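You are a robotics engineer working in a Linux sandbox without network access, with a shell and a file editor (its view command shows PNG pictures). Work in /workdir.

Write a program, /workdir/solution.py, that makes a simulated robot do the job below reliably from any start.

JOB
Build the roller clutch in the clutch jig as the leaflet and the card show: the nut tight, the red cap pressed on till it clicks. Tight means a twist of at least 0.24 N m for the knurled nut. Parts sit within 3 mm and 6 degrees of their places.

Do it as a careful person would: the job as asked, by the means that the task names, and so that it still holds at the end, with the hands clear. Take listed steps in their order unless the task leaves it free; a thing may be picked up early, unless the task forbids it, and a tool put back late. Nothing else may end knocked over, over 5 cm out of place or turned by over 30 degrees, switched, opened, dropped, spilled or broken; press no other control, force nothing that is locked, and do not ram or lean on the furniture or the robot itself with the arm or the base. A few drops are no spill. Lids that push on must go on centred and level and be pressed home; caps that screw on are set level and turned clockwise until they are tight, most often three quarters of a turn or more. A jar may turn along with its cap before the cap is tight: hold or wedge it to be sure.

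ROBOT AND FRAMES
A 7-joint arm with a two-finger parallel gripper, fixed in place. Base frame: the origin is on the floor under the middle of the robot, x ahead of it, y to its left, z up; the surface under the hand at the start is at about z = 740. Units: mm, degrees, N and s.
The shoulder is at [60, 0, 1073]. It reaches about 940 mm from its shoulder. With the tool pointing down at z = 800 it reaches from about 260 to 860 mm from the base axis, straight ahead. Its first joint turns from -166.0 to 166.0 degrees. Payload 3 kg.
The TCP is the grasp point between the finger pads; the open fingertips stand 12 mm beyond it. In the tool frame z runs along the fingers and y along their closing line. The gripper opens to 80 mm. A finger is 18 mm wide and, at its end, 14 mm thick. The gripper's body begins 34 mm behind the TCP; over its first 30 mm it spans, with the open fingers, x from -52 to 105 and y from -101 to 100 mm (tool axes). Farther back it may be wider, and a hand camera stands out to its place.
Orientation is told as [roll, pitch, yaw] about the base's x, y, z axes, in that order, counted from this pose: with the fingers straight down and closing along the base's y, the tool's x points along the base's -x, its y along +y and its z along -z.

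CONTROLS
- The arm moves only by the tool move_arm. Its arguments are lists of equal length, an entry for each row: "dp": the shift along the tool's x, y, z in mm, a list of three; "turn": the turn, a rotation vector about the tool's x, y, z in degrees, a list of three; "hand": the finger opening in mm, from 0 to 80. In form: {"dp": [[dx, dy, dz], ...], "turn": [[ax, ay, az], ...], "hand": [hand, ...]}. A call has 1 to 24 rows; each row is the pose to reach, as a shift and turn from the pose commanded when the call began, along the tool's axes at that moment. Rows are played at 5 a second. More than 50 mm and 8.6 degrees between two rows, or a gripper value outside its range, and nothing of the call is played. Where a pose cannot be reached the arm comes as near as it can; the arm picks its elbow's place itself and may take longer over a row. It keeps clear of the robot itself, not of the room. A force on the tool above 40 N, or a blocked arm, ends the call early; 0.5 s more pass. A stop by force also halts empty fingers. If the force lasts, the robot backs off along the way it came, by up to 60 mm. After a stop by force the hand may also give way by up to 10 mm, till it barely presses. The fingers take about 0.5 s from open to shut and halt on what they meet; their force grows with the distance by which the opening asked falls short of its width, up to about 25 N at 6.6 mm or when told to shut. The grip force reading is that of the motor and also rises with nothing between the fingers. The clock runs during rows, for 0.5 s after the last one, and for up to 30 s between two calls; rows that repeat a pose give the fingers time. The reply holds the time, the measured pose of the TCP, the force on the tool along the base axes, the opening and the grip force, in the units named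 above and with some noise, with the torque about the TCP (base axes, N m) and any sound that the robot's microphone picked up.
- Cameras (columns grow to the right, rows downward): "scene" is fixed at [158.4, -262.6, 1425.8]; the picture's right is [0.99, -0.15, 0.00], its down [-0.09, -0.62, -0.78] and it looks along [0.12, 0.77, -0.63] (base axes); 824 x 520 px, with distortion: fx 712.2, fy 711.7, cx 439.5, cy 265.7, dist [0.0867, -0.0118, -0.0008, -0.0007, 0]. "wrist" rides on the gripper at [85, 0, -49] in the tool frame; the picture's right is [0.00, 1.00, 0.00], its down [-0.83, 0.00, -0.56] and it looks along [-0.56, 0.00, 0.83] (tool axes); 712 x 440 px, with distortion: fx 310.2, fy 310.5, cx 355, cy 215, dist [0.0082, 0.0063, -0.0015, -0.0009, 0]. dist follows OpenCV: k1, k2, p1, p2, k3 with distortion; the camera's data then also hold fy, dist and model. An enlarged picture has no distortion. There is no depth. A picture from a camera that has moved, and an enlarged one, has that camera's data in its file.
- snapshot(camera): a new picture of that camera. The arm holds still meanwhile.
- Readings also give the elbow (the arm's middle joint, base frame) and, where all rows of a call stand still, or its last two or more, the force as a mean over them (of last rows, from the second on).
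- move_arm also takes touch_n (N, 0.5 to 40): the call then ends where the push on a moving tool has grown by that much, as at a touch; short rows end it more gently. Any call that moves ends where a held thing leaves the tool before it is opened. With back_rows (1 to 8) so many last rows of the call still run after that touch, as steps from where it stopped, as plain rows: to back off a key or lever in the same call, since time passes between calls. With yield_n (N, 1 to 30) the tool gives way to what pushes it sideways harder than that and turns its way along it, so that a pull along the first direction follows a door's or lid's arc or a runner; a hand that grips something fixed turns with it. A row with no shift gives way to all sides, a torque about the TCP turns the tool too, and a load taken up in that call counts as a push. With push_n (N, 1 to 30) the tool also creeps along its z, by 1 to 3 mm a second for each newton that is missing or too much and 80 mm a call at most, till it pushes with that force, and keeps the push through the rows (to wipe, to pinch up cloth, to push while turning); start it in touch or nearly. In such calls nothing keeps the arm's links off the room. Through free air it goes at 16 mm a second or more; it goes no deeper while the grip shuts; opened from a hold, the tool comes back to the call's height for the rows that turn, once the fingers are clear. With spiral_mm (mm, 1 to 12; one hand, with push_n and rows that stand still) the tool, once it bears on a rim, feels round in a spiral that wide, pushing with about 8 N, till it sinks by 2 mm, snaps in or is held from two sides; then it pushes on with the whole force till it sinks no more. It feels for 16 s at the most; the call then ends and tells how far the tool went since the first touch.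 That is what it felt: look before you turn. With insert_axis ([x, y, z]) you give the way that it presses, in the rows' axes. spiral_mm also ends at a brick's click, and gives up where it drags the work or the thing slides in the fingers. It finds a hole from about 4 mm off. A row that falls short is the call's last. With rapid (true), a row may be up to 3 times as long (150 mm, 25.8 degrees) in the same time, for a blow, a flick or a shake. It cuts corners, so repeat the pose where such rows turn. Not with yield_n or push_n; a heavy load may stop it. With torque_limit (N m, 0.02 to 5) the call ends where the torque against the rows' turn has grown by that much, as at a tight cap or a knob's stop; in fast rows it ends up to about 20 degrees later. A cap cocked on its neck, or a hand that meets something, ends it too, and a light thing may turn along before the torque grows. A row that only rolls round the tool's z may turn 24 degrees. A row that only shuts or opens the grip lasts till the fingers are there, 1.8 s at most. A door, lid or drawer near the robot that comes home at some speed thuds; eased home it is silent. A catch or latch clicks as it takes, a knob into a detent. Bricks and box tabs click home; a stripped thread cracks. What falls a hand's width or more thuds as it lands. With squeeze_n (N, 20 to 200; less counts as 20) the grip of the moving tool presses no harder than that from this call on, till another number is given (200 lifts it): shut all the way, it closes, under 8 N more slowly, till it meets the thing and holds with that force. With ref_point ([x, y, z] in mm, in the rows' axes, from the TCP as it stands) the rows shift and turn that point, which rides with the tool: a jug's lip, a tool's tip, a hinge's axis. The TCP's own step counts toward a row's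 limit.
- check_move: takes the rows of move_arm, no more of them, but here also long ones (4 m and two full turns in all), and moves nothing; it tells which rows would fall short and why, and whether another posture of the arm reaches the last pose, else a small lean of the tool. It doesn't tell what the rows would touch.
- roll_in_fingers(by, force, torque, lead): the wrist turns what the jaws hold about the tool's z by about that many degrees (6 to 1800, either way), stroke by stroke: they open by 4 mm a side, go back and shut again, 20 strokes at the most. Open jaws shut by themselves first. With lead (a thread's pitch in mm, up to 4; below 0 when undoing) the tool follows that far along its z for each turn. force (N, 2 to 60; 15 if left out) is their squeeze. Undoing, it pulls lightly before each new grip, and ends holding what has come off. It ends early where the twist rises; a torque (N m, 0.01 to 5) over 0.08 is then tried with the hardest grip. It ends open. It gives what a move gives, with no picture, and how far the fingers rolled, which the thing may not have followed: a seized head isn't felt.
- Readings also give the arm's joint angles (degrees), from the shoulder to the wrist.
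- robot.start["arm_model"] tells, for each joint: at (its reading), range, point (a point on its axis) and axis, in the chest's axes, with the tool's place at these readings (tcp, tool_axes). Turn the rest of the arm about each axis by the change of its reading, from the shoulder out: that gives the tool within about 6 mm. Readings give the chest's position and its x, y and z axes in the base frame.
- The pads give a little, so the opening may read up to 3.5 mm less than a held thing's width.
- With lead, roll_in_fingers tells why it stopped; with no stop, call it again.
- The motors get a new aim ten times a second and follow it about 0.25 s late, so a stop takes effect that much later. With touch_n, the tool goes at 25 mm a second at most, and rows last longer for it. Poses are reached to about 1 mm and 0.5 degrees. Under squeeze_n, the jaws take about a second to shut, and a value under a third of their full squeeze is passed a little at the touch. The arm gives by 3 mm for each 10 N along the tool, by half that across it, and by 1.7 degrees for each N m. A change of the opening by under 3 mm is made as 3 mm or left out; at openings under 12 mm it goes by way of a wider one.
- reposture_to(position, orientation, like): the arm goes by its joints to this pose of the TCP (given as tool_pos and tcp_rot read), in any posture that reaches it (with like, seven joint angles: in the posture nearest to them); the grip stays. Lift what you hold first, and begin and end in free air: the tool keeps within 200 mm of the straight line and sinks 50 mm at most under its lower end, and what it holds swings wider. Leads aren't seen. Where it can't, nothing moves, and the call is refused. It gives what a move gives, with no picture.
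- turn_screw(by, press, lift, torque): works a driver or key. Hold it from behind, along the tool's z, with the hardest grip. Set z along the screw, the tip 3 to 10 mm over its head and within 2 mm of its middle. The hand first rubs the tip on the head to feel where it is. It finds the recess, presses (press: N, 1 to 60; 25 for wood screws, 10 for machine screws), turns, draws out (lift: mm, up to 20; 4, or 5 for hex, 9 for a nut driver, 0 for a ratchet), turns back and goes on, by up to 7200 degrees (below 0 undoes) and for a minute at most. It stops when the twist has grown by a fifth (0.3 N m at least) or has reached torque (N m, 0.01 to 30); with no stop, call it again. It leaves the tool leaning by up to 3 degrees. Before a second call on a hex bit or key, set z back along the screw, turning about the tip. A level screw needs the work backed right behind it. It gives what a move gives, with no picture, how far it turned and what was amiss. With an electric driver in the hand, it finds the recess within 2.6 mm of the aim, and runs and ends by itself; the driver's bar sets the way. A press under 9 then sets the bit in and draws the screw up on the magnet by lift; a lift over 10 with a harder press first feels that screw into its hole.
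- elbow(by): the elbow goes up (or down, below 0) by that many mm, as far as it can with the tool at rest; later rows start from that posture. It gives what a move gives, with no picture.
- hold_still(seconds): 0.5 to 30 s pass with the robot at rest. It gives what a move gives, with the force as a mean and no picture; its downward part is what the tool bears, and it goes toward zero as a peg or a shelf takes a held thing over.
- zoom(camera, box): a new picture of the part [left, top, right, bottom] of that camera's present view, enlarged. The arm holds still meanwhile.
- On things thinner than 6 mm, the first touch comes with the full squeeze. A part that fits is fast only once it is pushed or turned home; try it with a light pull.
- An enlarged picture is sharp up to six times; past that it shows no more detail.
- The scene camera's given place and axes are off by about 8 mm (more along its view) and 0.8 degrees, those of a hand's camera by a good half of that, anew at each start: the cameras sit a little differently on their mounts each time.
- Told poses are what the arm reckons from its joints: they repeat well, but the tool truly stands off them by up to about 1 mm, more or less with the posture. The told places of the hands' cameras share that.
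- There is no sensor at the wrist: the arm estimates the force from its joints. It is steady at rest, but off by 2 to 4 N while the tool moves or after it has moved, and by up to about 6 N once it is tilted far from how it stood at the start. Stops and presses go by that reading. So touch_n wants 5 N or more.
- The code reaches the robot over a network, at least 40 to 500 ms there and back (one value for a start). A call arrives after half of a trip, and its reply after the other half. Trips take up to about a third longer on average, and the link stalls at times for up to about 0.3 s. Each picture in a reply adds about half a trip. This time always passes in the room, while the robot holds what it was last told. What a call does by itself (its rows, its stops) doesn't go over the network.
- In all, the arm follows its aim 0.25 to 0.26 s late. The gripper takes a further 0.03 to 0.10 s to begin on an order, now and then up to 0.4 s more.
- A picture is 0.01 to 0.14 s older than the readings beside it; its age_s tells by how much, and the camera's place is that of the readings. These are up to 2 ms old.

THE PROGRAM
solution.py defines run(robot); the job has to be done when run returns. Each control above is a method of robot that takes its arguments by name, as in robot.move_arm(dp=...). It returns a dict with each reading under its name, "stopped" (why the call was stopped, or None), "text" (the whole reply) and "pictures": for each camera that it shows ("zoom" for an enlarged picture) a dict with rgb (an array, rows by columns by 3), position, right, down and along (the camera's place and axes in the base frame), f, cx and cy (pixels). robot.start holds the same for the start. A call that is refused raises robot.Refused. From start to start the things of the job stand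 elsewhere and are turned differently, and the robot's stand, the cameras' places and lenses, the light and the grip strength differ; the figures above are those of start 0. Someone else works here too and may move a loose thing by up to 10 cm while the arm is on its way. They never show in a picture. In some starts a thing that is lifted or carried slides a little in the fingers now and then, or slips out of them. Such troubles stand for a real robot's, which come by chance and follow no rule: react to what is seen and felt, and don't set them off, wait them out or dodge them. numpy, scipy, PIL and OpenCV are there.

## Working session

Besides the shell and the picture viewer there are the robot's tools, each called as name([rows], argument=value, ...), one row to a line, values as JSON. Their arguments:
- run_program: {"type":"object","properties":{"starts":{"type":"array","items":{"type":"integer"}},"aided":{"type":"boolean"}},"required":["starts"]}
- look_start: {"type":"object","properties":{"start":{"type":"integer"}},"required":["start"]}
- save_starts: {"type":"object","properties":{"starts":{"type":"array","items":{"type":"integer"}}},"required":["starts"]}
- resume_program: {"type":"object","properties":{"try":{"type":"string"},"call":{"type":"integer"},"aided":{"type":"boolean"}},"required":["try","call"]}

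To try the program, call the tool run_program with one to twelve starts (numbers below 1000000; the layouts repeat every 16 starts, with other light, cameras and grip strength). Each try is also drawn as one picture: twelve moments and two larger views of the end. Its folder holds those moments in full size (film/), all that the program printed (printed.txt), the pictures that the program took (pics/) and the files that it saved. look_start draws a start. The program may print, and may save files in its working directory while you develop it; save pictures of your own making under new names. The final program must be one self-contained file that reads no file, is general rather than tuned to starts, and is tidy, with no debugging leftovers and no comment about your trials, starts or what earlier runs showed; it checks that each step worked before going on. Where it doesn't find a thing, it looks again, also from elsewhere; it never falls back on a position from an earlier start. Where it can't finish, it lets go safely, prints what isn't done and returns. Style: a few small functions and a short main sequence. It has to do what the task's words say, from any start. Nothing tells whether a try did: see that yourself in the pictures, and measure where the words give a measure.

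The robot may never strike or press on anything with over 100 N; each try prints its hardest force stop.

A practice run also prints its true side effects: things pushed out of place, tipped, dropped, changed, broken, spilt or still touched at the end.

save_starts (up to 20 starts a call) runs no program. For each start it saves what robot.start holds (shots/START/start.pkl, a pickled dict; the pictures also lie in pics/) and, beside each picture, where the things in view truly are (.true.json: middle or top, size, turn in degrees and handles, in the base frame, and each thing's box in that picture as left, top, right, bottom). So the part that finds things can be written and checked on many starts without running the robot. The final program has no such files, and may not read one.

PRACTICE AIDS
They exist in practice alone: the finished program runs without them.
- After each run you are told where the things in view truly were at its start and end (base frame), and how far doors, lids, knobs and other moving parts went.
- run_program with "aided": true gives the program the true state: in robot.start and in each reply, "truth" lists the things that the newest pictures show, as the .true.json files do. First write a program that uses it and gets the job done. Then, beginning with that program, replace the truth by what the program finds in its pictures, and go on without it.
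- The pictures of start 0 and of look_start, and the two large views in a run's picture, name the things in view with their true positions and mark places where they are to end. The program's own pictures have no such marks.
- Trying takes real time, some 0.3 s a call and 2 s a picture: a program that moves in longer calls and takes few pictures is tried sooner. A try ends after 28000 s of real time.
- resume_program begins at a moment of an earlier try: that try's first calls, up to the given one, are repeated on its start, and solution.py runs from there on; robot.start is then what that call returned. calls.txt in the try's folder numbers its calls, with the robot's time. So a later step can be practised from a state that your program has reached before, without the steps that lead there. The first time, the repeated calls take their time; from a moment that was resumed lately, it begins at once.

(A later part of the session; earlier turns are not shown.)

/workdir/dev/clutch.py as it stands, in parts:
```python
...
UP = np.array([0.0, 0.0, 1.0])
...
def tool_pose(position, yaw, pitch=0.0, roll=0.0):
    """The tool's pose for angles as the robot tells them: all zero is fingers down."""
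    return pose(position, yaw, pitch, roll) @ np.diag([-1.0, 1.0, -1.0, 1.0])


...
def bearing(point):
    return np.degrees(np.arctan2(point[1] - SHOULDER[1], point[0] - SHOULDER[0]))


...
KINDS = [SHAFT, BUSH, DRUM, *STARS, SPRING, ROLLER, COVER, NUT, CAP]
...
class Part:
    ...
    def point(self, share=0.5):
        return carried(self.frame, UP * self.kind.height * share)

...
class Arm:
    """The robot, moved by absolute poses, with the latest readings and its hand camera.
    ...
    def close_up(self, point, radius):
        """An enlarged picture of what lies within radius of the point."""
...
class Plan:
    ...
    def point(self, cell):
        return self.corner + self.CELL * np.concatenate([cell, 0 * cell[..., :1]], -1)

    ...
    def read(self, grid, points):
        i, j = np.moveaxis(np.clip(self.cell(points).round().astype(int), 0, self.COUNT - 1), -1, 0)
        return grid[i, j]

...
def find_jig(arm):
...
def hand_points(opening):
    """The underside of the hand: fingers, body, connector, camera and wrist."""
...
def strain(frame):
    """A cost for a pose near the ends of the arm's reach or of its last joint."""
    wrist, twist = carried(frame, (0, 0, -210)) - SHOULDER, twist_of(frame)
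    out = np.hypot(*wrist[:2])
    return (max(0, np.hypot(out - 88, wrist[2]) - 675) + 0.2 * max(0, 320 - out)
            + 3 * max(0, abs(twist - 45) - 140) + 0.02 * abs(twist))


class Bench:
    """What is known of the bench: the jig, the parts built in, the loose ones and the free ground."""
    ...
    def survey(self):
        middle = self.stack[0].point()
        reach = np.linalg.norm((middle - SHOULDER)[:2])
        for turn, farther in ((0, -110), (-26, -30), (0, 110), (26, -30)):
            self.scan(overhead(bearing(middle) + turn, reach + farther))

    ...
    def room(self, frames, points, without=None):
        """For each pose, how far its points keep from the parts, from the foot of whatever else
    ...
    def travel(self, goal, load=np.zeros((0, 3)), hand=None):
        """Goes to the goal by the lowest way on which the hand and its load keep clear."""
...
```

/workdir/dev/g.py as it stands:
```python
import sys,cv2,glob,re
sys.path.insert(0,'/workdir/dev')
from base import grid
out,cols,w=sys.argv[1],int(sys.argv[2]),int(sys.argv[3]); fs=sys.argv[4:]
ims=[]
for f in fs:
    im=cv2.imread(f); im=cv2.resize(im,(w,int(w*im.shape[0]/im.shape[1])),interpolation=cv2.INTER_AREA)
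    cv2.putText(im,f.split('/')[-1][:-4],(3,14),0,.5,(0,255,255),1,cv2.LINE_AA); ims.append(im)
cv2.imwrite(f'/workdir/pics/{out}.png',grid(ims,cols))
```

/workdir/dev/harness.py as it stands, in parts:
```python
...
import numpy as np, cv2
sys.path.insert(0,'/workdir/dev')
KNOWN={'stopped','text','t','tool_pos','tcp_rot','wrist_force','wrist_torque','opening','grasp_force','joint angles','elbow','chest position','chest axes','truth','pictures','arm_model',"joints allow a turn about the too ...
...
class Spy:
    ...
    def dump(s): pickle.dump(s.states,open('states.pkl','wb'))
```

```bash
cd /workdir/runs; for s in 1 2 4; do grep -v "   measure" 020_start$s/log.txt | tail -17 | cut -c1-260; echo; done
```

```text
  #107 t147.6 move_a {'n': 13, 'd': [117.8, -104.6, -105.6], 'h': 0.0} -> [267.2, 586.4, 868.8] [-0.1, 0.0, 43.8] F [-0.9, -0.2, 0.4] Tz -0.22 op 41.2 22.4 j3 4.4  
  #108 zoom {'camera': 'wrist', 'box': [101, 36, 600, 344]} 
REVIEW clutch jig [266.36 585.05 739.07] ypr [-45.09  -0.     0.  ] s0.00
  #109 zoom {'camera': 'wrist', 'box': [131, 172, 563, 440]} 
INHAND cam star [-0.4  -0.21 -0.62] ypr [-0.33 -0.54 -0.17] s0.61 | T [267.0, 585.0, 854.0] y-136.0 t0 z[844.0, 864.0]
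  #110 t149.8 move_a {'n': 2, 'd': [0.2, 0.3, 10.1], 'h': 0.0} -> [266.8, 587.0, 858.2] [-0.2, 0.0, 43.7] F [1.3, 0.4, 0.1] Tz -0.09 op 41.2 22.8 j3 4.3  
  #111 t152.4 move_a {'n': 9, 'd': [0.0, -0.0, 44.0], 'h': 0.0, 'touch_n': 7} -> [267.4, 586.9, 821.3] [-0.2, 0.0, 43.7] F [-0.2, 1.0, -0.5] Tz -0.12 op 41.2 22.8 j3 4.1 stopped in row 9: the force on the tool changed by as much as was asked; the commanded pos
  #112 t156.5 move_a {'n': 3, 'd': [0.0, 0.0, 0.0], 'h': 0.0, 'push_n': 9, 'spiral_mm': 3, 'insert_axis': [-5.0406404498777447e-08, 4.701536135429062e-05, 0.9999999988947768]} -> [267.4, 586.2, 803.1] [0.2, -0.4, 44.2] F [1.3, 0.3, -1.0] Tz -0.14 op 41.2 23.1 
LOWER True off [  0.61  -0.07 -11.29]
  #113 t162.5 move_a {'n': 2, 'd': [-0.0, -0.0, -0.0], 'h': 47.0} -> [267.5, 586.2, 803.0] [0.2, -0.5, 44.2] F [1.4, 0.4, 1.0] Tz -0.13 op 42.6 0.1 j3 4.2  {'mean force': [1.46, 0.34, 0.89]}
  #114 t163.6 move_a {'n': 2, 'd': [-0.2, 0.8, -86.3], 'h': 47.0} -> [266.5, 585.8, 885.6] [0.1, -0.1, 43.8] F [1.1, 0.9, -9.6] Tz -0.26 op 42.6 0.0 j3 5.4  
  #115 t170.2 move_a {'n': 2, 'd': [0.0, 0.0, 0.0], 'h': 80.0} -> [267.0, 586.1, 884.9] [0.1, -0.1, 43.8] F [1.5, -0.7, -8.2] Tz -0.27 op 44.5 0.1 j3 5.4  {'mean force': [1.51, -0.84, -8.16]}
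  #116 zoom {'camera': 'wrist', 'box': [120, 33, 583, 319]} 
REVIEW clutch jig [266.49 584.6  739.17] ypr [-45.09  -0.     0.  ] s0.00
  #117 zoom {'camera': 'wrist', 'box': [187, 102, 512, 303]} 
INSPECT False cam star [-0.99  0.87 38.7 ] ypr [-1.08  0.    0.  ] s0.10 | T [267.0, 586.0, 869.0] y-136.0 t0 z[859.0, 879.0]
UNFINISHED the cam star does not sit in its place

  #109 t126.7 move_a {'n': 13, 'd': [-150.0, 28.6, -104.8], 'h': 0.0} -> [443.4, -338.2, 868.8] [0.0, -0.2, -47.0] F [0.9, 1.5, -2.8] Tz -0.01 op 41.1 27.7 j3 -32.3  
  #110 zoom {'camera': 'wrist', 'box': [95, 22, 615, 343]} 
REVIEW clutch jig [ 443.24 -337.82  740.12] ypr [44.67 -0.   -0.  ] s0.00
  #111 zoom {'camera': 'wrist', 'box': [124, 151, 591, 440]} 
INHAND cam star [-0.21  0.41  0.14] ypr [-0.06  0.09 -0.26] s0.76 | T [443.0, -337.0, 855.0] y-137.0 t0 z[845.0, 865.0]
  #112 t128.2 move_a {'n': 2, 'd': [0.1, -0.4, 10.1], 'h': 0.0} -> [443.7, -338.0, 858.3] [0.0, -0.2, -47.0] F [0.7, -1.3, -3.1] Tz 0.03 op 41.1 28.3 j3 -31.3  
  #113 t130.8 move_a {'n': 9, 'd': [0.0, -0.0, 43.0], 'h': 0.0, 'touch_n': 7} -> [443.9, -338.2, 821.4] [0.0, -0.2, -47.0] F [-2.8, 0.9, -2.9] Tz 0.0 op 41.1 27.7 j3 -28.7 stopped in row 9: the force on the tool changed by as much as was asked; the commanded p
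  #114 t150.0 move_a {'n': 3, 'd': [0.0, 0.0, 0.0], 'h': 0.0, 'push_n': 9, 'spiral_mm': 3, 'insert_axis': [3.819967736860007e-05, -3.38652818591641e-08, 0.9999999992703913]} -> [444.5, -339.2, 803.2] [0.1, 0.5, -44.2] F [-2.2, 6.2, 6.3] Tz -0.24 op 41.1 28.0 j
LOWER True off [  1.21  -1.35 -12.51]
  #115 t151.7 move_a {'n': 2, 'd': [0.0, -0.0, 0.0], 'h': 47.0} -> [444.5, -338.8, 803.1] [0.1, 0.6, -44.2] F [-2.0, -1.2, -0.8] Tz -0.02 op 42.9 0.0 j3 -25.5  {'mean force': [-2.3, -1.14, -0.96]}
  #116 t152.7 move_a {'n': 2, 'd': [2.6, 0.3, -86.5], 'h': 47.0} -> [441.3, -339.6, 883.2] [-0.4, 0.3, -47.7] F [-0.7, 2.5, -6.9] Tz 0.02 op 42.9 0.1 j3 -34.8  
  #117 t159.1 move_a {'n': 2, 'd': [0.0, 0.0, 0.0], 'h': 80.0} -> [441.3, -340.3, 880.8] [-0.3, 0.2, -47.7] F [-0.6, 2.5, -6.8] Tz 0.0 op 45.1 0.1 j3 -34.5  {'mean force': [-0.59, 2.48, -6.76]}
  #118 zoom {'camera': 'wrist', 'box': [116, 22, 605, 324]} 
REVIEW clutch jig [ 443.47 -337.83  740.18] ypr [44.69 -0.   -0.  ] s0.00
  #119 zoom {'camera': 'wrist', 'box': [189, 93, 535, 307]} 
INSPECT False cam star [-0.15 -0.09 38.81] ypr [-1.79  0.   -0.  ] s0.11 | T [441.0, -340.0, 865.0] y-138.0 t0 z[855.0, 875.0]
UNFINISHED the cam star does not sit in its place

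  #113 t181.2 move_a {'n': 13, 'd': [-22.6, -325.1, -104.7], 'h': 0.0} -> [552.4, 125.0, 868.8] [-0.3, 0.0, -1.0] F [1.1, -2.3, -1.3] Tz 0.11 op 41.1 28.4 j3 0.4  
  #114 zoom {'camera': 'wrist', 'box': [110, 26, 602, 330]} 
REVIEW clutch jig [551.43 125.44 739.95] ypr [ 0.03 -0.   -0.  ] s0.00
  #115 zoom {'camera': 'wrist', 'box': [143, 180, 564, 440]} 
INHAND cam star [ 0.62  0.66 -0.36] ypr [-0.06 -0.09 -0.01] s0.68 | T [553.0, 125.0, 854.0] y179.0 t0 z[844.0, 864.0]
  #116 t184.1 move_a {'n': 2, 'd': [-0.2, 0.3, 10.2], 'h': 0.0} -> [552.0, 125.5, 858.3] [-0.3, 0.0, -1.0] F [-0.4, -1.6, -1.7] Tz 0.01 op 41.1 28.3 j3 0.4  
  #117 t186.9 move_a {'n': 9, 'd': [0.0, 0.1, 43.0], 'h': 0.0, 'touch_n': 7} -> [552.2, 125.8, 821.8] [-0.2, 0.0, -1.0] F [0.6, -1.9, -0.2] Tz 0.0 op 41.1 27.3 j3 -1.4 stopped in row 9: the force on the tool changed by as much as was asked; the commanded pose 
  #118 t191.2 move_a {'n': 3, 'd': [0.0, -0.0, -0.0], 'h': 0.0, 'push_n': 9, 'spiral_mm': 3, 'insert_axis': [-7.280772828603103e-08, 6.170471758957328e-05, 0.99999999809626]} -> [551.6, 125.9, 803.6] [0.0, 0.1, -0.1] F [0.0, -2.1, -3.5] Tz -0.35 op 41.1 27.8 j
LOWER True off [ -0.39  -0.01 -12.2 ]
  #119 t197.4 move_a {'n': 2, 'd': [0.0, 0.0, 0.0], 'h': 47.0} -> [551.9, 125.9, 803.5] [0.0, 0.1, -0.1] F [-0.1, -2.5, -1.5] Tz -0.33 op 42.6 0.0 j3 -0.8  {'mean force': [-0.15, -2.51, -1.51]}
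  #120 t198.7 move_a {'n': 2, 'd': [-0.2, 0.0, -86.2], 'h': 47.0} -> [550.8, 125.0, 885.6] [-0.3, 0.0, -0.6] F [-0.2, 0.1, -7.2] Tz -0.02 op 42.4 0.0 j3 -1.4  
  #121 t205.3 move_a {'n': 2, 'd': [0.0, -0.0, 0.0], 'h': 80.0} -> [551.4, 125.5, 884.9] [-0.3, -0.2, -0.6] F [0.1, -1.6, -4.9] Tz 0.05 op 43.7 0.1 j3 -1.3  {'mean force': [0.17, -1.62, -4.89]}
  #122 zoom {'camera': 'wrist', 'box': [128, 26, 584, 308]} 
REVIEW clutch jig [551.45 125.17 740.04] ypr [ 0.03  0.   -0.  ] s0.00
  #123 zoom {'camera': 'wrist', 'box': [196, 92, 515, 290]} 
INSPECT False cam star [ 0.55  0.75 39.03] ypr [-0.89 -0.   -0.  ] s0.08 | T [553.0, 125.0, 869.0] y179.0 t0 z[859.0, 879.0]
UNFINISHED the cam star does not sit in its place
```

```bash
cd /workdir/runs; for s in 019_start0 020_start1 020_start2 020_start3 020_start4; do grep "INSPECT.*shaft\|SIGHT.*shaft" $s/log.txt | cut -c1-150; done; python3 ../dev/g.py a 2 800 $(for s in 020_start1 020_start2 020_start3 020_start4; do ls $s/o_*built.png | head -1; done); grep -h "LOWER\|spiral" 020_start3/log.txt 019_start0/log.txt | cut -c1-100
```

```text
SIGHT True clutch shaft [298.87 643.43 740.03] ypr [19.8 -0.   0. ] s0.63 | T [298.0, 643.0, 780.0] y-70.0 t0 z[740.0, 821.0]
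SIGHT True clutch shaft [299.34 643.61 740.03] ypr [17.97 -0.    0.  ] s0.63 | T [298.0, 643.0, 780.0] y-70.0 t0 z[740.0, 821.0]
INSPECT True clutch shaft [-0.09  0.74  9.79] ypr [89.25 -0.   -0.  ] s0.61 | T [266.0, 514.0, 790.0] y-45.0 t0 z[750.0, 831.0]
SIGHT True clutch shaft [235.96 448.17 738.98] ypr [22.63 -0.    0.  ] s0.63 | T [236.0, 447.0, 780.0] y-157.0 t0 z[740.0, 821.0]
SIGHT True clutch shaft [236.65 447.69 738.98] ypr [22.06 -0.    0.  ] s0.63 | T [236.0, 447.0, 780.0] y-157.0 t0 z[740.0, 821.0]
INSPECT True clutch shaft [-0.05  0.98  9.8 ] ypr [ 0.58  0.   -0.  ] s0.53 | T [267.0, 585.0, 790.0] y135.0 t0 z[750.0, 831.0]
SIGHT True clutch shaft [644.71 -71.48 740.03] ypr [18.54  0.    0.  ] s0.67 | T [644.0, -71.0, 780.0] y18.0 t0 z[740.0, 821.0]
SIGHT True clutch shaft [644.74 -71.17 740.03] ypr [18.49 -0.    0.  ] s0.67 | T [644.0, -71.0, 780.0] y18.0 t0 z[740.0, 821.0]
INSPECT True clutch shaft [ 0.13 -0.47  9.87] ypr [-89.86  -0.    -0.  ] s0.64 | T [443.0, -337.0, 790.0] y-45.0 t0 z[750.0, 831.0]
SIGHT True clutch shaft [372.72 602.15 739.98] ypr [42.16 -0.    0.  ] s0.63 | T [372.0, 602.0, 780.0] y-137.0 t0 z[740.0, 821.0]
SIGHT True clutch shaft [372.69 602.6  739.98] ypr [42.52 -0.    0.  ] s0.63 | T [372.0, 602.0, 780.0] y-137.0 t0 z[740.0, 821.0]
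INSPECT True clutch shaft [0.68 0.02 9.78] ypr [-0.54 -0.    0.  ] s0.57 | T [408.0, 514.0, 790.0] y-135.0 t0 z[750.0, 831.0]
SIGHT True clutch shaft [696.64 -42.33 739.9 ] ypr [45.57 -0.   -0.  ] s0.50 | T [697.0, -43.0, 780.0] y-44.0 t0 z[740.0, 821.0]
SIGHT True clutch shaft [696.88 -42.12 739.9 ] ypr [46.21 -0.   -0.  ] s0.50 | T [697.0, -43.0, 780.0] y-44.0 t0 z[740.0, 821.0]
INSPECT True clutch shaft [ 1.04  0.52 10.12] ypr [ 0.41 -0.    0.  ] s0.57 | T [552.0, 125.0, 790.0] y-90.0 t0 z[750.0, 831.0]
LOWER True off [0.22 0.43 0.35]
LOWER True off [-0.41 -0.46  0.42]
LOWER True off [-0.13  0.14  0.17]
LOWER True off [-0.37 -0.07 -0.08]
LOWER True off [ 0.07 -0.05  0.17]
LOWER True off [-0.16 -0.14  0.23]
LOWER True off [-0.21  0.13  0.17]
LOWER True off [ 0.28 -0.1  -0.09]
LOWER True off [-0.3   0.68  0.34]
LOWER True off [ 0.31  0.28 -0.15]
LOWER True off [0.18 0.75 0.04]
LOWER True off [0.06 0.61 0.05]
LOWER True off [ 0.15  0.49 -0.04]
  #307 t371.3 move_a {'n': 3, 'd': [0.0, 0.0, 0.0], 'h': 0.0, 'push_n': 9, 'spiral_mm': 3, 'insert_a
LOWER True off [1.58 1.97 0.12]
LOWER True off [-0.25 -0.27 -0.15]
LOWER True off [0.27 0.25 0.01]
LOWER True off [ 0.33 -0.13  0.07]
LOWER True off [0.27 0.6  0.96]
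LOWER True off [0.6  0.38 0.34]
LOWER True off [-0.23 -0.25  0.27]
LOWER True off [ 0.1   0.14 -0.4 ]
LOWER True off [-0.01  0.72 -0.02]
LOWER True off [ 0.35  0.37 -0.26]
LOWER True off [ 0.33 -0.03 -0.27]
LOWER True off [-0.05  0.47  0.23]
LOWER True off [-0.09 -0.18 -0.72]
LOWER True off [-0.12  0.7  -0.5 ]
LOWER True off [0.2  0.18 0.61]
LOWER True off [-0.07 -0.36  0.89]
```

View /workdir/pics/a.png

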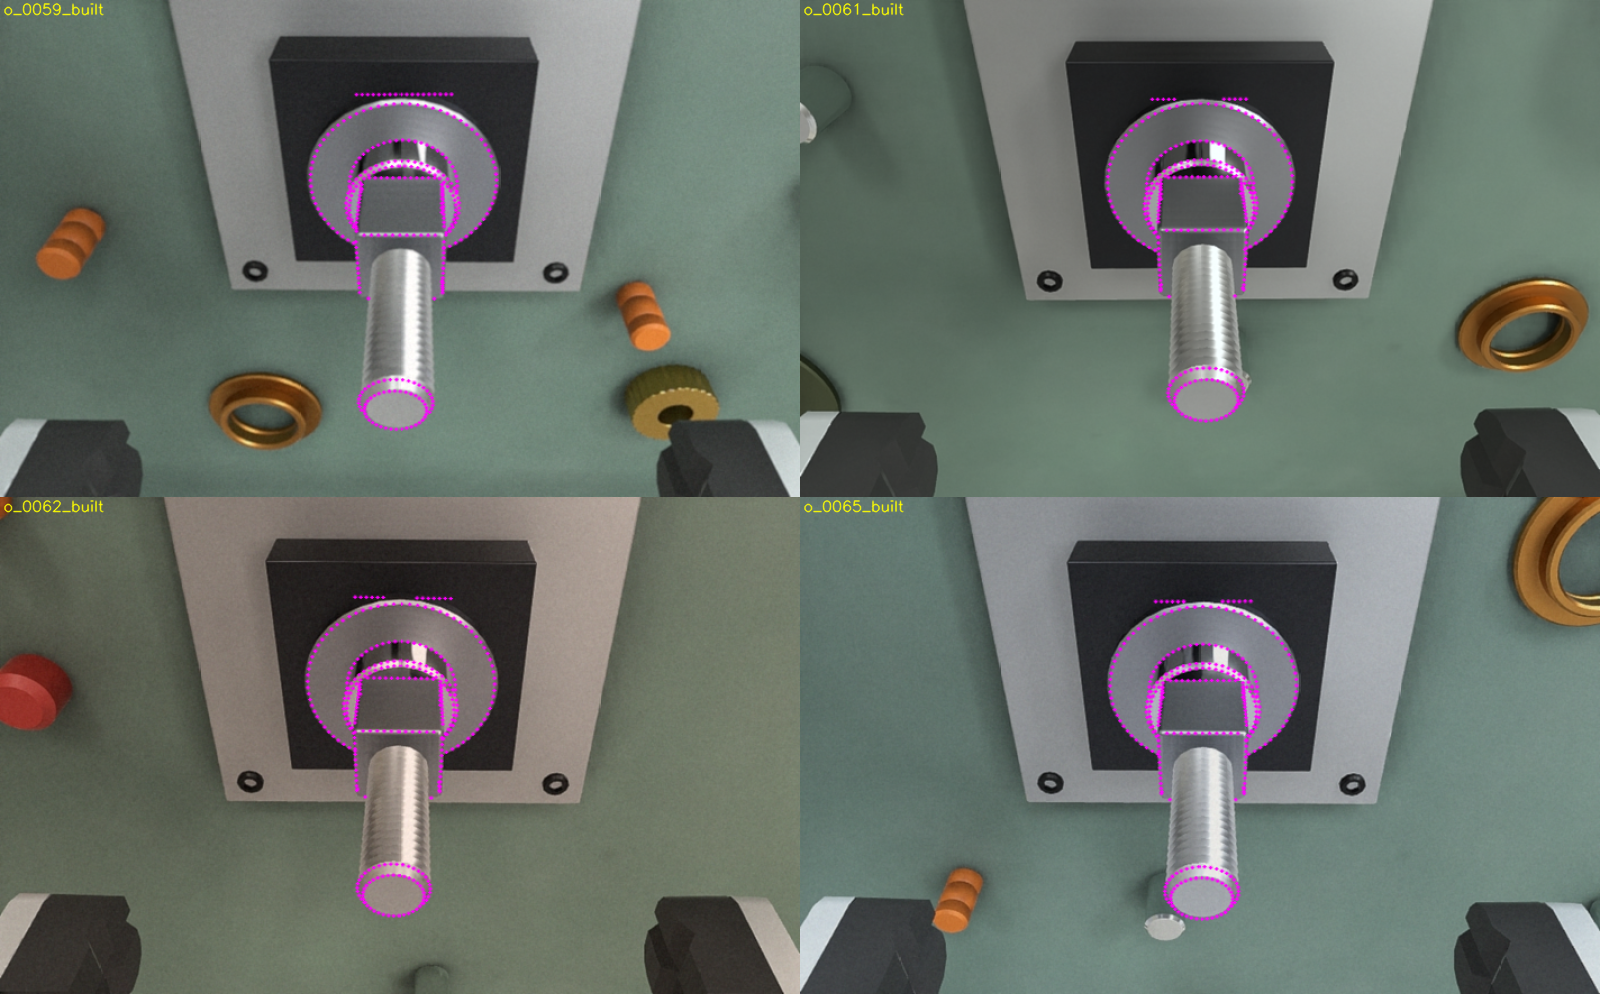

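```bash
cd /workdir/runs; grep -v "   measure" 020_start3/log.txt | awk '/#289 /,0' | cut -c1-250 | grep -v "zoom" | head -90; grep -h INHAND 020_start3/log.txt | cut -c1-90 | awk 'NR%2==0'
```

```text
  #289 t335.3 move_a {'n': 2, 'd': [-0.0, 0.0, -67.0], 'h': 42.0} -> [408.2, 514.9, 883.4] [0.1, 0.0, 61.9] F [-0.8, -2.4, -1.0] Tz 0.14 op 42.4 0.1 j3 5.3  
  #290 t336.6 move_a {'n': 2, 'd': [0.0, 0.0, 0.0], 'h': 80.0} -> [408.4, 515.0, 883.1] [0.1, 0.1, 61.9] F [-0.8, -2.3, -1.0] Tz 0.13 op 80.1 0.0 j3 5.3  {'mean force': [-0.76, -2.28, -1.04]}
REVIEW clutch jig [408.02 513.63 739.58] ypr [45.06 -0.    0.  ] s0.00
INSPECT True clutch cover [ 0.36  0.33 59.21] ypr [-13.21  -0.    -0.  ] s0.58 | T [408.0, 514.0, 805.0] y-44.0 t0 z[799.0, 812.0]
  #293 check_move {'n': 9, 'd': [-43.3, -278.1, 128.0], 'h': 80.0} every row is in reach
EASIEST [673.84 421.59 754.98] twist -4 lean 0 room [50.   28.28 47.88] strain 0.1 cost 0.0
  #294 t342.2 move_a {'n': 12, 'd': [-43.3, -278.1, 53.0], 'h': 80.0} -> [673.9, 421.3, 830.2] [0.2, 0.1, 30.0] F [1.5, -2.3, -0.8] Tz -0.05 op 80.1 0.1 j3 -2.5  
SIGHT True knurled nut [674.77 421.65 739.98] ypr [-0. -0.  0.] s0.74 | T [675.0, 422.0, 745.0] y-139.0 t0 z[740.0, 751.0]
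  #296 t343.8 move_a {'n': 3, 'd': [-0.8, -0.4, 57.0], 'h': 43.0} -> [675.0, 422.1, 773.3] [0.2, 0.1, 30.0] F [-1.2, -1.6, -2.7] Tz 0.01 op 42.9 0.1 j3 -2.1  
SIGHT True knurled nut [674.83 421.9  739.98] ypr [-0.  0.  0.] s0.74 | T [675.0, 422.0, 745.0] y-139.0 t0 z[740.0, 751.0]
  #298 t345.5 move_a {'n': 3, 'd': [0.1, 0.1, 17.7], 'h': 43.0, 'touch_n': 8} -> [674.6, 422.0, 755.4] [0.2, 0.1, 30.0] F [1.2, -1.2, -1.0] Tz 0.07 op 42.9 0.1 j3 -2.0  
  #299 t346.7 move_a {'n': 2, 'd': [0.0, 0.0, 0.0], 'h': 0.0} -> [674.8, 421.7, 755.6] [-0.2, 0.1, 30.0] F [1.1, -2.2, -1.6] Tz 0.16 op 30.4 38.4 j3 -2.2  {'mean force': [0.96, -1.73, -0.96]}
TAKE knurled nut [674.63 421.75 740.28] ypr [-0. -0.  0.] s0.74 held knurled nut [ 0.1   0.   15.32] ypr [-150.    0.  180.] s0.00
  #300 check_move {'n': 9, 'd': [184.8, 213.4, -91.4], 'h': 0.0} every row is in reach
EASIEST [407.87 514.1  846.68] twist -6 lean 0 room [ 13.8  172.53 234.28] strain 0.1 cost 0.0
RELEASE (330, np.int64(0))
INHAND knurled nut [ 0.44  0.02 -0.86] ypr [0.   0.02 0.25] s0.75 | T [675.0, 421.0, 746.0] y-138.0 t0 z[740.0, 751.0]
  #302 t350.6 move_a {'n': 13, 'd': [184.8, 213.4, -104.4], 'h': 0.0} -> [407.6, 514.8, 859.3] [0.0, 0.0, 49.7] F [-0.2, -4.3, -2.2] Tz 0.18 op 30.4 38.6 j3 3.9  
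REVIEW clutch jig [408.28 513.76 739.58] ypr [44.97 -0.    0.  ] s0.00
INHAND knurled nut [ 0.72  0.06 -0.93] ypr [-0.   -0.    0.14] s0.70 | T [408.0, 515.0, 849.0] y-118.0 t0 z[844.0, 855.0]
  #305 t352.6 move_a {'n': 2, 'd': [-0.2, -0.2, 10.0], 'h': 0.0} -> [408.6, 514.4, 849.7] [0.0, 0.0, 49.7] F [1.1, -2.1, -1.3] Tz 0.14 op 30.4 37.8 j3 3.8  
  #306 t354.1 move_a {'n': 3, 'd': [0.0, 0.0, 13.0], 'h': 0.0, 'touch_n': 7} -> [407.9, 514.2, 838.1] [-0.1, 0.0, 49.7] F [-1.2, -3.6, 0.2] Tz 0.09 op 30.4 38.0 j3 3.8 stopped in row 3: the force on the tool changed by as much as was asked; the comma
  #307 t371.3 move_a {'n': 3, 'd': [0.0, 0.0, 0.0], 'h': 0.0, 'push_n': 9, 'spiral_mm': 3, 'insert_axis': [4.6030676380218655e-09, -4.653255250086526e-09, 0.9999999999999951]} -> [409.7, 516.2, 836.8] [0.0, 0.1, 50.0] F [-3.4, -5.7, 5.6] Tz -0.17 op 
LOWER True off [1.58 1.97 0.12]
  #308 t373.4 move_a {'n': 2, 'd': [-0.0, 0.0, 0.0], 'h': 37.0} -> [409.6, 516.0, 836.7] [0.0, 0.0, 50.0] F [-0.4, -2.0, -3.1] Tz 0.04 op 37.4 0.1 j3 4.6  {'mean force': [-0.54, -2.13, -3.01]}
  #309 t374.2 move_a {'n': 1, 'd': [2.6, -0.1, -43.9], 'h': 37.0} -> [407.0, 514.5, 876.0] [0.0, 0.0, 48.9] F [-0.3, -3.0, -1.4] Tz 0.17 op 37.4 0.0 j3 5.0  
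  #310 t375.4 move_a {'n': 2, 'd': [-0.0, -0.0, 0.0], 'h': 80.0} -> [407.7, 514.5, 876.7] [0.0, 0.0, 48.9] F [-1.1, -2.5, -1.0] Tz 0.06 op 79.8 0.1 j3 5.0  {'mean force': [-1.08, -2.45, -1.01]}
REVIEW clutch jig [408.33 513.79 739.77] ypr [44.9 -0.   0. ] s0.00
INSPECT True knurled nut [ 0.44  0.34 81.59] ypr [-25.33  -0.    -0.  ] s0.59 | T [408.0, 514.0, 828.0] y-115.0 t0 z[822.0, 833.0]
  #313 t382.3 move_a {'n': 19, 'd': [-0.8, -1.1, -0.5], 'h': 47.0} -> [409.2, 515.1, 877.0] [-0.2, 0.1, 145.9] F [1.2, -2.1, -2.2] Tz 0.05 op 46.8 0.0 j3 22.9  {'mean force': [0.8, -1.93, -2.07]}
REVIEW clutch jig [407.93 513.5  739.85] ypr [44.99 -0.    0.  ] s0.00
  #315 t385.9 move_a {'n': 11, 'd': [-0.3, 1.1, 41.1], 'h': 47.0} -> [408.5, 514.0, 835.8] [-0.2, 0.1, 145.9] F [-0.6, -0.6, -2.2] Tz 0.03 op 46.8 0.2 j3 21.2  
  #316 t405.6 roll_i {'by': 360, 'force': 15, 'torque': 0.3, 'lead': 1.75} -> [408.3, 514.0, 834.1] [-0.1, -0.2, -34.2] F [1.0, -2.1, -1.7] Tz -0.01 op 47.6 0.1 j3 -5.9  {'mean force': [0.52, -2.17, -1.63], 'fingers rolled': 360.0, 'strokes': 3}
  #317 t410.3 move_a {'n': 20, 'd': [0.2, -0.1, -0.0], 'h': 47.0} -> [407.4, 513.7, 834.5] [-0.2, -0.1, 108.6] F [-0.6, -0.4, -3.6] Tz 0.08 op 47.6 0.1 j3 21.6  
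  #318 t412.3 move_a {'n': 7, 'd': [-0.0, 0.1, 0.2], 'h': 47.0} -> [407.7, 513.8, 833.6] [0.1, 0.0, 145.8] F [-1.3, -1.3, -1.0] Tz -0.03 op 47.6 0.0 j3 28.6  
  #319 t433.2 roll_i {'by': 360, 'force': 15, 'torque': 0.3, 'lead': 1.75} -> [407.8, 513.9, 832.3] [0.2, 0.0, -34.1] F [0.4, -1.6, -1.8] Tz 0.05 op 47.6 0.1 j3 -5.7  {'mean force': [0.53, -1.68, -1.72], 'fingers rolled': 360.0, 'strokes': 3}
  #320 t437.8 move_a {'n': 20, 'd': [-0.0, 0.2, 0.0], 'h': 47.0} -> [408.6, 514.0, 832.0] [0.1, -0.2, 108.8] F [0.6, -1.2, 0.6] Tz 0.06 op 47.6 0.0 j3 21.8  
  #321 t439.8 move_a {'n': 7, 'd': [-0.0, -0.0, 0.2], 'h': 47.0} -> [408.2, 514.3, 831.9] [0.0, 0.0, 146.0] F [1.5, -2.7, -1.0] Tz 0.0 op 47.6 0.1 j3 28.7  
  #322 t460.6 roll_i {'by': 360, 'force': 15, 'torque': 0.3, 'lead': 1.75} -> [407.9, 514.5, 830.0] [-0.3, 0.2, -34.1] F [0.9, -2.2, -1.5] Tz 0.12 op 47.6 0.1 j3 -5.7  {'mean force': [0.28, -2.02, -1.26], 'fingers rolled': 360.0, 'strokes': 3}
  #323 t465.2 move_a {'n': 20, 'd': [-0.2, -0.3, -0.4], 'h': 47.0} -> [408.2, 513.8, 829.7] [-0.3, 0.2, 108.4] F [1.0, -1.5, -1.1] Tz 0.18 op 47.6 0.0 j3 21.3  
  #324 t467.2 move_a {'n': 7, 'd': [0.1, 0.0, 0.0], 'h': 47.0} -> [408.2, 513.6, 830.5] [-0.1, 0.0, 145.8] F [1.3, -2.6, -2.2] Tz -0.06 op 47.6 0.0 j3 28.5  {'mean force': [0.48, -2.52, -1.79]}
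  #325 t487.7 roll_i {'by': 360, 'force': 15, 'torque': 0.3, 'lead': 1.75} -> [407.7, 514.2, 829.2] [0.0, 0.1, -34.3] F [0.2, -2.6, -1.9] Tz -0.05 op 47.6 0.0 j3 -5.3  {'mean force': [-0.2, -2.49, -1.55], 'fingers rolled': 360.0, 'strokes': 3}
  #326 t492.3 move_a {'n': 20, 'd': [-0.2, 0.0, -0.0], 'h': 47.0} -> [407.9, 514.0, 828.8] [-0.1, 0.2, 108.3] F [-0.4, -2.7, -2.5] Tz 0.08 op 47.6 0.0 j3 21.8  
  #327 t494.3 move_a {'n': 7, 'd': [0.0, -0.0, 0.6], 'h': 47.0} -> [408.4, 514.1, 828.0] [0.1, 0.0, 145.7] F [-0.1, -0.9, -1.1] Tz 0.02 op 47.6 0.0 j3 28.8  
  #328 t514.8 roll_i {'by': 360, 'force': 15, 'torque': 0.3, 'lead': 1.75} -> [407.8, 514.1, 826.1] [-0.3, 0.2, -34.5] F [-0.5, -1.4, -1.0] Tz 0.09 op 47.6 0.1 j3 -5.8  {'mean force': [-0.38, -1.48, -1.03], 'fingers rolled': 360.0, 'strokes': 3}
  #329 t519.4 move_a {'n': 20, 'd': [-0.1, 0.0, -0.8], 'h': 47.0} -> [408.6, 513.6, 827.5] [-0.2, -0.1, 108.4] F [0.5, -3.3, -0.6] Tz 0.16 op 47.6 0.1 j3 21.5  
  #330 t521.5 move_a {'n': 7, 'd': [0.0, -0.0, 0.0], 'h': 47.0} -> [408.1, 513.9, 827.3] [-0.3, 0.1, 145.9] F [-0.1, -2.8, 0.8] Tz -0.07 op 47.6 0.1 j3 28.4  {'mean force': [0.3, -2.47, 0.22]}
  #331 t541.6 roll_i {'by': 360, 'force': 15, 'torque': 0.3, 'lead': 1.75} -> [408.3, 514.1, 825.3] [-0.3, -0.1, -34.4] F [0.0, -1.7, -0.6] Tz 0.07 op 47.6 0.1 j3 -5.7  {'mean force': [-0.39, -1.79, -0.93], 'fingers rolled': 360.0, 'strokes': 3}
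  #332 t546.2 move_a {'n': 20, 'd': [0.2, -0.2, -0.3], 'h': 47.0} -> [408.1, 513.7, 825.4] [-0.2, -0.4, 108.3] F [1.3, -2.7, -1.1] Tz 0.04 op 47.6 0.1 j3 21.9  
  #333 t548.3 move_a {'n': 7, 'd': [-0.0, 0.1, -0.0], 'h': 47.0} -> [407.9, 513.9, 826.1] [-0.3, 0.0, 145.8] F [0.9, -0.6, -0.5] Tz -0.08 op 47.6 0.0 j3 28.8  {'mean force': [0.79, -0.69, -0.59]}
  #334 t561.8 roll_i {'by': 360, 'force': 15, 'torque': 0.3, 'lead': 1.75} -> [407.9, 514.2, 826.0] [0.0, -0.1, 121.9] F [1.3, -3.4, -1.1] Tz 0.19 op 47.6 0.1 j3 24.7 the twist at the wrist rose to the torque asked for {'mean force': [1.28, -3.22, -1
  #335 t564.6 move_a {'n': 11, 'd': [0.2, 0.0, 0.9], 'h': 47.0} -> [408.0, 514.7, 825.5] [-0.1, 0.1, 146.0] F [-1.2, -2.2, -1.5] Tz 0.2 op 47.6 0.1 j3 28.9  
  #336 t566.3 move_a {'n': 2, 'd': [-0.0, 0.0, 0.0], 'h': 0.0} -> [407.8, 514.4, 825.6] [-0.2, 0.1, 146.0] F [-1.1, -1.8, -1.5] Tz 0.22 op 30.9 37.8 j3 28.9  {'mean force': [-1.21, -2.15, -1.48]}
  #337 t570.2 move_a {'n': 20, 'd': [-0.0, 0.0, 0.0], 'h': 0.0, 'torque_limit': 0.36} -> [407.6, 514.6, 825.5] [0.0, 0.0, 121.6] F [-1.0, -2.5, -0.3] Tz 0.05 op 30.4 36.6 j3 24.7 stopped in row 15: the torque grew by the amount asked; the commanded p
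  #338 t571.5 move_a {'n': 2, 'd': [0.0, -0.0, 0.0], 'h': 47.0} -> [407.6, 514.6, 825.5] [0.0, 0.1, 121.6] F [-0.8, -2.6, -0.3] Tz 0.02 op 47.6 0.1 j3 24.7  {'mean force': [-0.8, -2.53, -0.37]}
  #339 t574.3 move_a {'n': 11, 'd': [0.5, 0.4, 0.4], 'h': 47.0} -> [407.7, 513.7, 825.1] [0.2, 0.1, 145.9] F [0.2, -2.1, -0.4] Tz 0.02 op 47.6 0.1 j3 29.1  
  #340 t575.5 move_a {'n': 2, 'd': [0.0, 0.0, 0.0], 'h': 0.0} -> [407.8, 513.9, 825.1] [0.2, 0.1, 145.9] F [1.2, -0.9, -0.1] Tz -0.04 op 30.9 38.3 j3 29.1  {'mean force': [0.81, -1.16, -0.18]}
  #341 t576.7 move_a {'n': 20, 'd': [-0.0, 0.0, 0.0], 'h': 0.0, 'torque_limit': 0.36} -> [407.7, 514.1, 825.1] [0.2, 0.1, 143.9] F [-0.1, -3.5, -1.7] Tz 0.09 op 30.9 38.1 j3 28.8 stopped in row 3: the torque grew by the amount asked; the commanded po
  #342 t578.0 move_a {'n': 2, 'd': [0.0, 0.0, 0.0], 'h': 47.0} -> [407.7, 514.1, 825.2] [0.2, 0.1, 143.9] F [0.2, -3.7, -1.7] Tz 0.07 op 47.1 0.1 j3 28.8  {'mean force': [0.02, -3.67, -1.69]}
  #343 t579.0 move_a {'n': 2, 'd': [0.0, -0.1, -51.5], 'h': 47.0} -> [407.2, 514.4, 876.8] [0.0, 0.1, 145.9] F [-0.6, -1.8, -1.9] Tz -0.04 op 47.1 0.0 j3 32.4  
  #344 check_move {'n': 9, 'd': [107.2, 3.6, 120.8], 'h': 47.0} every row is in reach
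EASIEST [494.51 451.09 755.98] twist 59 lean 0 room [ 17.17 115.97 135.97] strain 1.2 cost 0.0
  #345 t582.5 move_a {'n': 12, 'd': [107.2, 3.6, 45.8], 'h': 80.0} -> [494.3, 451.1, 831.3] [0.1, 0.2, 104.9] F [0.0, -1.3, -1.9] Tz 0.09 op 80.1 0.1 j3 21.6  
SIGHT True thread cap [494.86 451.21 739.98] ypr [ 0. -0. -0.] s0.80 | T [495.0, 452.0, 747.0] y138.0 t0 z[740.0, 753.0]
  #347 t584.0 move_a {'n': 3, 'd': [-0.1, -0.4, 57.1], 'h': 31.0} -> [494.9, 451.3, 774.0] [0.1, 0.2, 104.9] F [0.5, -1.9, -1.0] Tz 0.0 op 30.7 0.1 j3 18.8  
SIGHT True thread cap [495.07 451.45 739.98] ypr [ 0. -0. -0.] s0.80 | T [495.0, 452.0, 747.0] y138.0 t0 z[740.0, 753.0]
  #349 t585.7 move_a {'n': 3, 'd': [-0.0, -0.2, 17.9], 'h': 31.0, 'touch_n': 8} -> [495.5, 451.3, 756.2] [0.1, 0.2, 104.9] F [-0.7, -2.1, -1.6] Tz 0.14 op 30.7 0.1 j3 17.9  
  #350 t586.9 move_a {'n': 2, 'd': [-0.0, 0.0, 0.0], 'h': 0.0} -> [495.4, 451.2, 756.1] [0.1, 0.2, 104.9] F [-0.8, -2.1, -1.4] Tz 0.13 op 17.7 38.1 j3 17.9  {'mean force': [-0.73, -2.13, -1.4]}
TAKE thread cap [495.1  451.31 740.1 ] ypr [ 0.  0. -0.] s0.80 held thread cap [-0.24 -0.   16.  ] ypr [-75.   0. 180.] s0.00
  #351 check_move {'n': 9, 'd': [-83.0, 68.1, -94.5], 'h': 0.0} every row is in reach
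EASIEST [407.79 513.85 850.63] twist -6 lean 0 room [ 11.01 172.53 235.86] strain 0.1 cost 0.0
RELEASE (255, np.int64(0))
INHAND thread cap [-0.38  1.39  0.83] ypr [-0.   -0.32  0.67] s0.76 | T [495.0, 452.0, 748.0] y137.0 t0 z[742.0, 755.0]
  #353 t590.7 move_a {'n': 13, 'd': [-83.0, 68.1, -104.5], 'h': 0.0} -> [407.9, 514.3, 860.4] [0.1, 0.0, 49.8] F [0.1, -2.0, -2.6] Tz -0.01 op 17.7 37.8 j3 15.7  
REVIEW clutch jig [408.49 513.72 739.77] ypr [44.92 -0.    0.  ] s0.00
INHAND thread cap [0.05 1.5  1.2 ] ypr [0.   0.23 0.78] s0.76 | T [408.0, 515.0, 853.0] y82.0 t0 z[846.0, 860.0]
  #356 t592.5 move_a {'n': 2, 'd': [-0.5, -0.3, 10.0], 'h': 0.0} -> [408.3, 514.2, 850.1] [0.1, 0.0, 49.3] F [0.5, -3.0, -0.3] Tz 0.2 op 17.7 37.9 j3 15.3  
  #357 t593.6 move_a {'n': 2, 'd': [0.0, -0.0, 9.9], 'h': 0.0, 'touch_n': 7} -> [408.1, 513.8, 840.4] [0.1, 0.0, 49.3] F [0.0, -2.1, -0.3] Tz 0.14 op 17.7 38.0 j3 15.0  
LOWER True off [-0.25 -0.27 -0.15]
  #358 t594.6 move_a {'n': 2, 'd': [0.0, 0.0, 0.0], 'h': 25.0} -> [408.7, 514.3, 840.3] [0.1, 0.0, 49.3] F [1.6, -1.9, -1.0] Tz 0.13 op 24.7 0.1 j3 15.0  {'mean force': [1.21, -1.89, -0.99]}
  #359 t595.4 move_a {'n': 1, 'd': [-0.0, 0.0, -41.0], 'h': 25.0} -> [408.2, 513.9, 881.9] [0.1, -0.1, 49.3] F [0.4, -3.5, -2.6] Tz 0.04 op 24.7 0.1 j3 16.3  
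  #360 t596.8 move_a {'n': 2, 'd': [0.0, 0.0, 0.0], 'h': 80.0} -> [408.3, 514.1, 881.8] [0.1, 0.0, 49.3] F [0.5, -2.0, -2.6] Tz -0.01 op 80.1 0.1 j3 16.3  {'mean force': [0.53, -2.0, -2.5]}
REVIEW clutch jig [408.52 513.76 739.83] ypr [44.84 -0.    0.  ] s0.00
INSPECT True thread cap [ 0.2   0.74 84.72] ypr [-100.42   -0.      0.  ] s0.72 | T [408.0, 514.0, 832.0] y80.0 t0 z[825.0, 839.0]
  #363 t604.1 move_a {'n': 19, 'd': [-0.3, -0.0, 5.0], 'h': 0.0} -> [408.8, 514.0, 876.3] [-0.2, 0.0, 145.6] F [0.0, -2.1, -1.8] Tz 0.11 op 0.0 29.5 j3 33.0  
  #364 t605.2 move_a {'n': 2, 'd': [-0.0, -0.0, 23.5], 'h': 0.0} -> [408.3, 513.9, 852.7] [-0.2, -0.1, 145.6] F [-1.4, -2.2, -1.6] Tz -0.04 op 0.0 29.6 j3 31.5  
  #365 t607.5 move_a {'n': 10, 'd': [0.0, -0.0, 15.0], 'h': 0.0, 'touch_n': 15} -> [409.8, 515.0, 850.9] [-0.2, 0.0, 145.6] F [-0.9, -2.8, -1.9] Tz 0.07 op 0.0 29.0 j3 31.4 stopped in row 8: the force on the tool changed by as much as was asked; the 
  #366 t608.7 move_a {'n': 3, 'd': [-0.0, -0.1, -100.7], 'h': 0.0} -> [409.1, 514.2, 951.5] [-0.3, -0.1, 145.6] F [1.5, 0.2, -2.6] Tz 0.0 op 0.0 29.4 j3 37.2  
INHAND clutch shaft [0.13 0.02 0.36] ypr [0.02 0.05 0.4 ] s0.64 | T [408.0, 513.0, 818.0] 
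INHAND bronze bush [ 0.8   0.9  -0.46] ypr [-0.   -0.05  0.17] s0.69 | T [408.0, 514.0, 84
INHAND clutch drum [-0.75  0.21  0.  ] ypr [0.   0.51 0.05] s0.62 | T [408.0, 514.0, 860.0
INHAND cam star [ 0.21 -0.71 -0.16] ypr [-0.   -0.14  0.08] s0.70 | T [408.0, 514.0, 855.0
INHAND rubber spring [ 1.04  1.29 -1.23] ypr [ 0.   -0.9  -0.23] s0.71 | T [434.0, 501.0, 
INHAND rubber spring [ 0.18 -0.68  0.68] ypr [ 0.   -0.51 -0.44] s0.67 | T [421.0, 539.0, 
INHAND rubber spring [ 1.18  0.16 -0.44] ypr [ 0.  -0.2 -0.1] s0.70 | T [383.0, 526.0, 826
INHAND rubber spring [-0.04 -0.47  1.  ] ypr [ 0.   -0.06 -0.26] s0.55 | T [397.0, 487.0, 
INHAND steel roller [-0.32  0.21  0.04] ypr [-0.   -0.11  0.09] s0.83 | T [425.0, 491.0, 8
INHAND steel roller [0.77 0.61 0.3 ] ypr [ 0.   -0.45 -0.07] s0.80 | T [431.0, 531.0, 827.
INHAND steel roller [-0.29  0.62  0.08] ypr [0.   0.11 0.32] s0.72 | T [392.0, 537.0, 826.
INHAND steel roller [ 0.34 -0.31  0.25] ypr [0.   0.14 0.39] s0.76 | T [385.0, 497.0, 827.
INHAND clutch cover [ 0.29 -0.24  0.16] ypr [ 0.   -0.3  -0.07] s0.52 | T [409.0, 515.0, 8
INHAND knurled nut [ 0.72  0.06 -0.93] ypr [-0.   -0.    0.14] s0.70 | T [408.0, 515.0, 84
INHAND thread cap [0.05 1.5  1.2 ] ypr [0.   0.23 0.78] s0.76 | T [408.0, 515.0, 853.0] y8
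```

```bash
cd /workdir/runs; grep "#365" 020_start3/log.txt; grep -h -i "snap'\|truth" 014_start7/log.txt 015_start7/log.txt 016_start7/log.txt | cut -c1-420 | tail -20; tail -5 020_start3/calls.txt | cut -c1-200
```

```text
  #365 t607.5 move_a {'n': 10, 'd': [0.0, -0.0, 15.0], 'h': 0.0, 'touch_n': 15} -> [409.8, 515.0, 850.9] [-0.2, 0.0, 145.6] F [-0.9, -2.8, -1.9] Tz 0.07 op 0.0 29.0 j3 31.4 stopped in row 8: the force on the tool changed by as much as was asked; the commanded pose now lies on the row's line, as far along as the tool got {'heard': 'snap', 'stopped in row 8': "the force on the tool changed by as much as was asked; the commanded pose now lies on the row's line, as far along as the tool got"}
   truth [([552.0, 125.0, 817.0], 178.0, 0, [812.0, 823.0])]
   truth [([631.0, 119.0, 747.0], -1.0, 0, [740.0, 753.0])]
   truth [([631.0, 119.0, 747.0], -1.0, 0, [740.0, 753.0])]
   truth [([631.0, 119.0, 747.0], -1.0, 0, [740.0, 753.0])]
   truth [([552.0, 125.0, 817.0], 179.0, 0, [812.0, 823.0])]
   truth [([555.0, 126.0, 850.0], 0.0, 2, [843.0, 857.0])]
   truth [([556.0, 126.0, 838.0], 0.0, 2, [830.0, 845.0])]
   truth [([577.0, 137.0, 809.0], -146.0, 180, [802.0, 816.0])]
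   truth [([577.0, 136.0, 809.0], -146.0, 180, [802.0, 816.0])]
   truth [([552.0, 125.0, 817.0], 172.0, 0, [812.0, 823.0])]
   truth [([552.0, 125.0, 790.0], -92.0, 0, [750.0, 831.0])]
   truth [([552.0, 125.0, 849.0], 0.0, 3, [842.0, 857.0])]
   truth [([555.0, 127.0, 837.0], 1.0, 4, [830.0, 845.0])]
   truth [([553.0, 125.0, 832.0], 8.0, 9, [824.0, 841.0])]
   truth [([552.0, 125.0, 832.0], 10.0, 0, [825.0, 839.0])]
  #308 t569.6 move_a {'n': 3, 'd': [-0.0, -0.0, 1.2], 'h': 0.0} -> [553.1, 126.2, 849.9] [0.2, 0.1, 174.9] F [-2.7, -0.1, 11.8] Tz -0.15 op 0.0 16.2 j3 3.8  {'mean force': [-1.96, 0.59, 11.79], 'heard': 'snap'}
   truth [([552.0, 125.0, 831.0], 10.0, 0, [824.0, 837.0])]
362 597.6 s zoom
363 604.1 s move_arm
364 605.2 s move_arm
365 607.5 s move_arm
366 608.7 s move_arm
```

View /workdir/runs/020_start3/film.png

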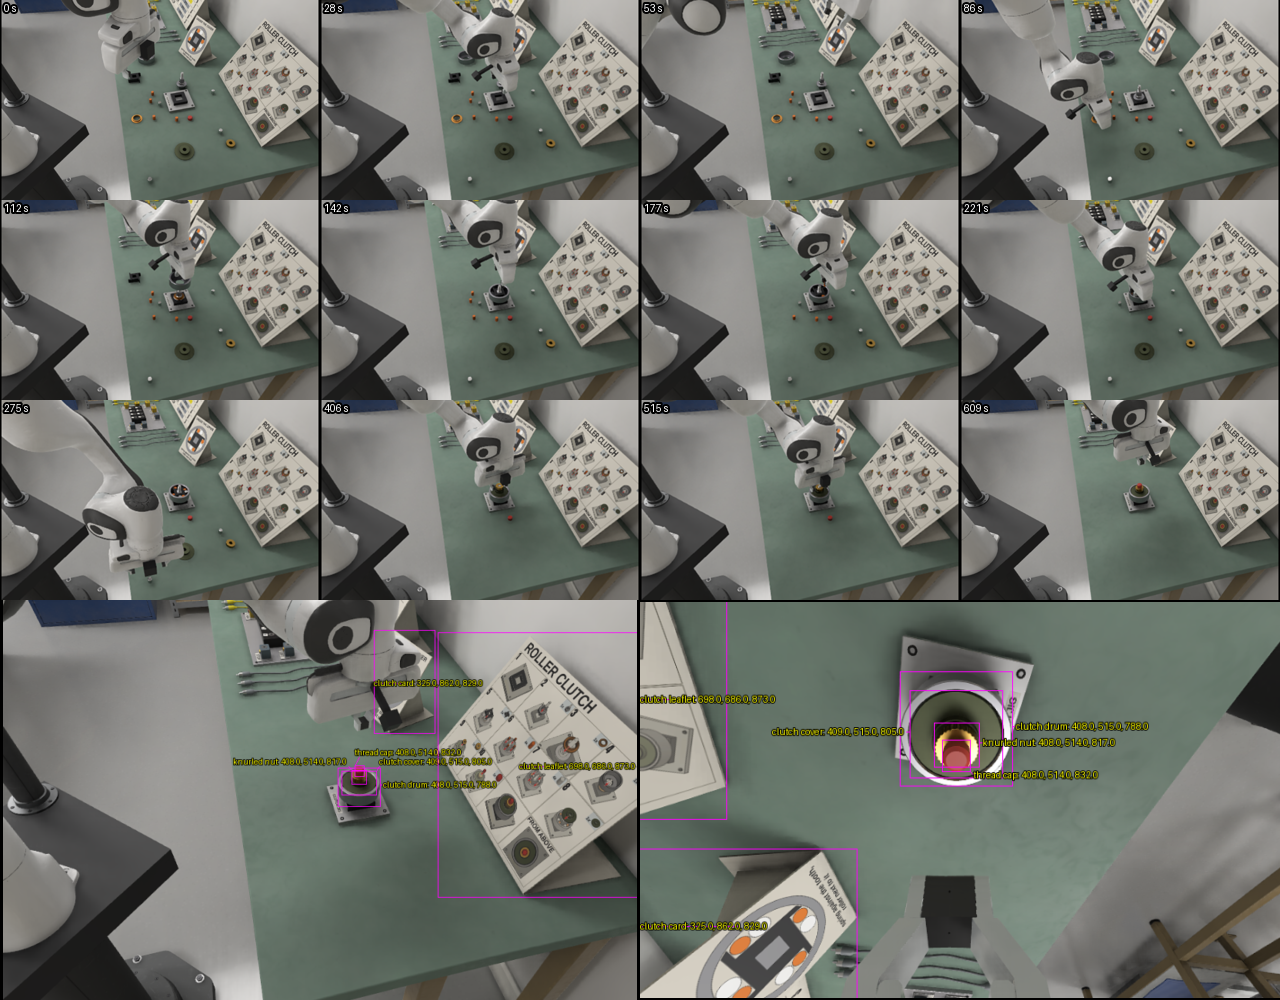

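```bash
cd /workdir; cat > solution.py <<'E'
import sys; sys.path.insert(0,'/workdir/dev')
from harness import *
from clutch import *
def run(robot):
    spy=Spy(robot); arm=Arm(spy); bench=Bench(arm,find_jig(arm)); bench.survey(); out=[]
    done=set()
    for part in sorted(bench.loose,key=lambda p:-bench.plan.read(bench.elbow_room,p.point())):
        if part.kind.name in done: continue
        done.add(part.kind.name); b=bearing(part.point())
        for tw in (-90,0,90,180):
            for h in (85,28):
                goal=tool_pose(part.frame[:3,3]+UP*(part.kind.tips+12+h),b+tw)
                g,w,f=bench.room([goal],hand_points(80))
                if g[0]<5 or f[0]<15 or strain(goal)>20: continue
                bench.travel(goal,hand=80)
                p=arm.close_up(part.point(),part.kind.extent+6); q=dict(p.shot); q['png']=cv2.imencode('.png',q.pop('rgb'))[1]
                out.append(dict(kind=KINDS.index(part.kind),part=part.frame,pic=q,frame=arm.frame,opening=arm.opening,mount=arm.mount,tw=tw,h=h,truth=spy.truth))
    pickle.dump(out,open('views.pkl','wb'))
E
```

```text
(no output)
```

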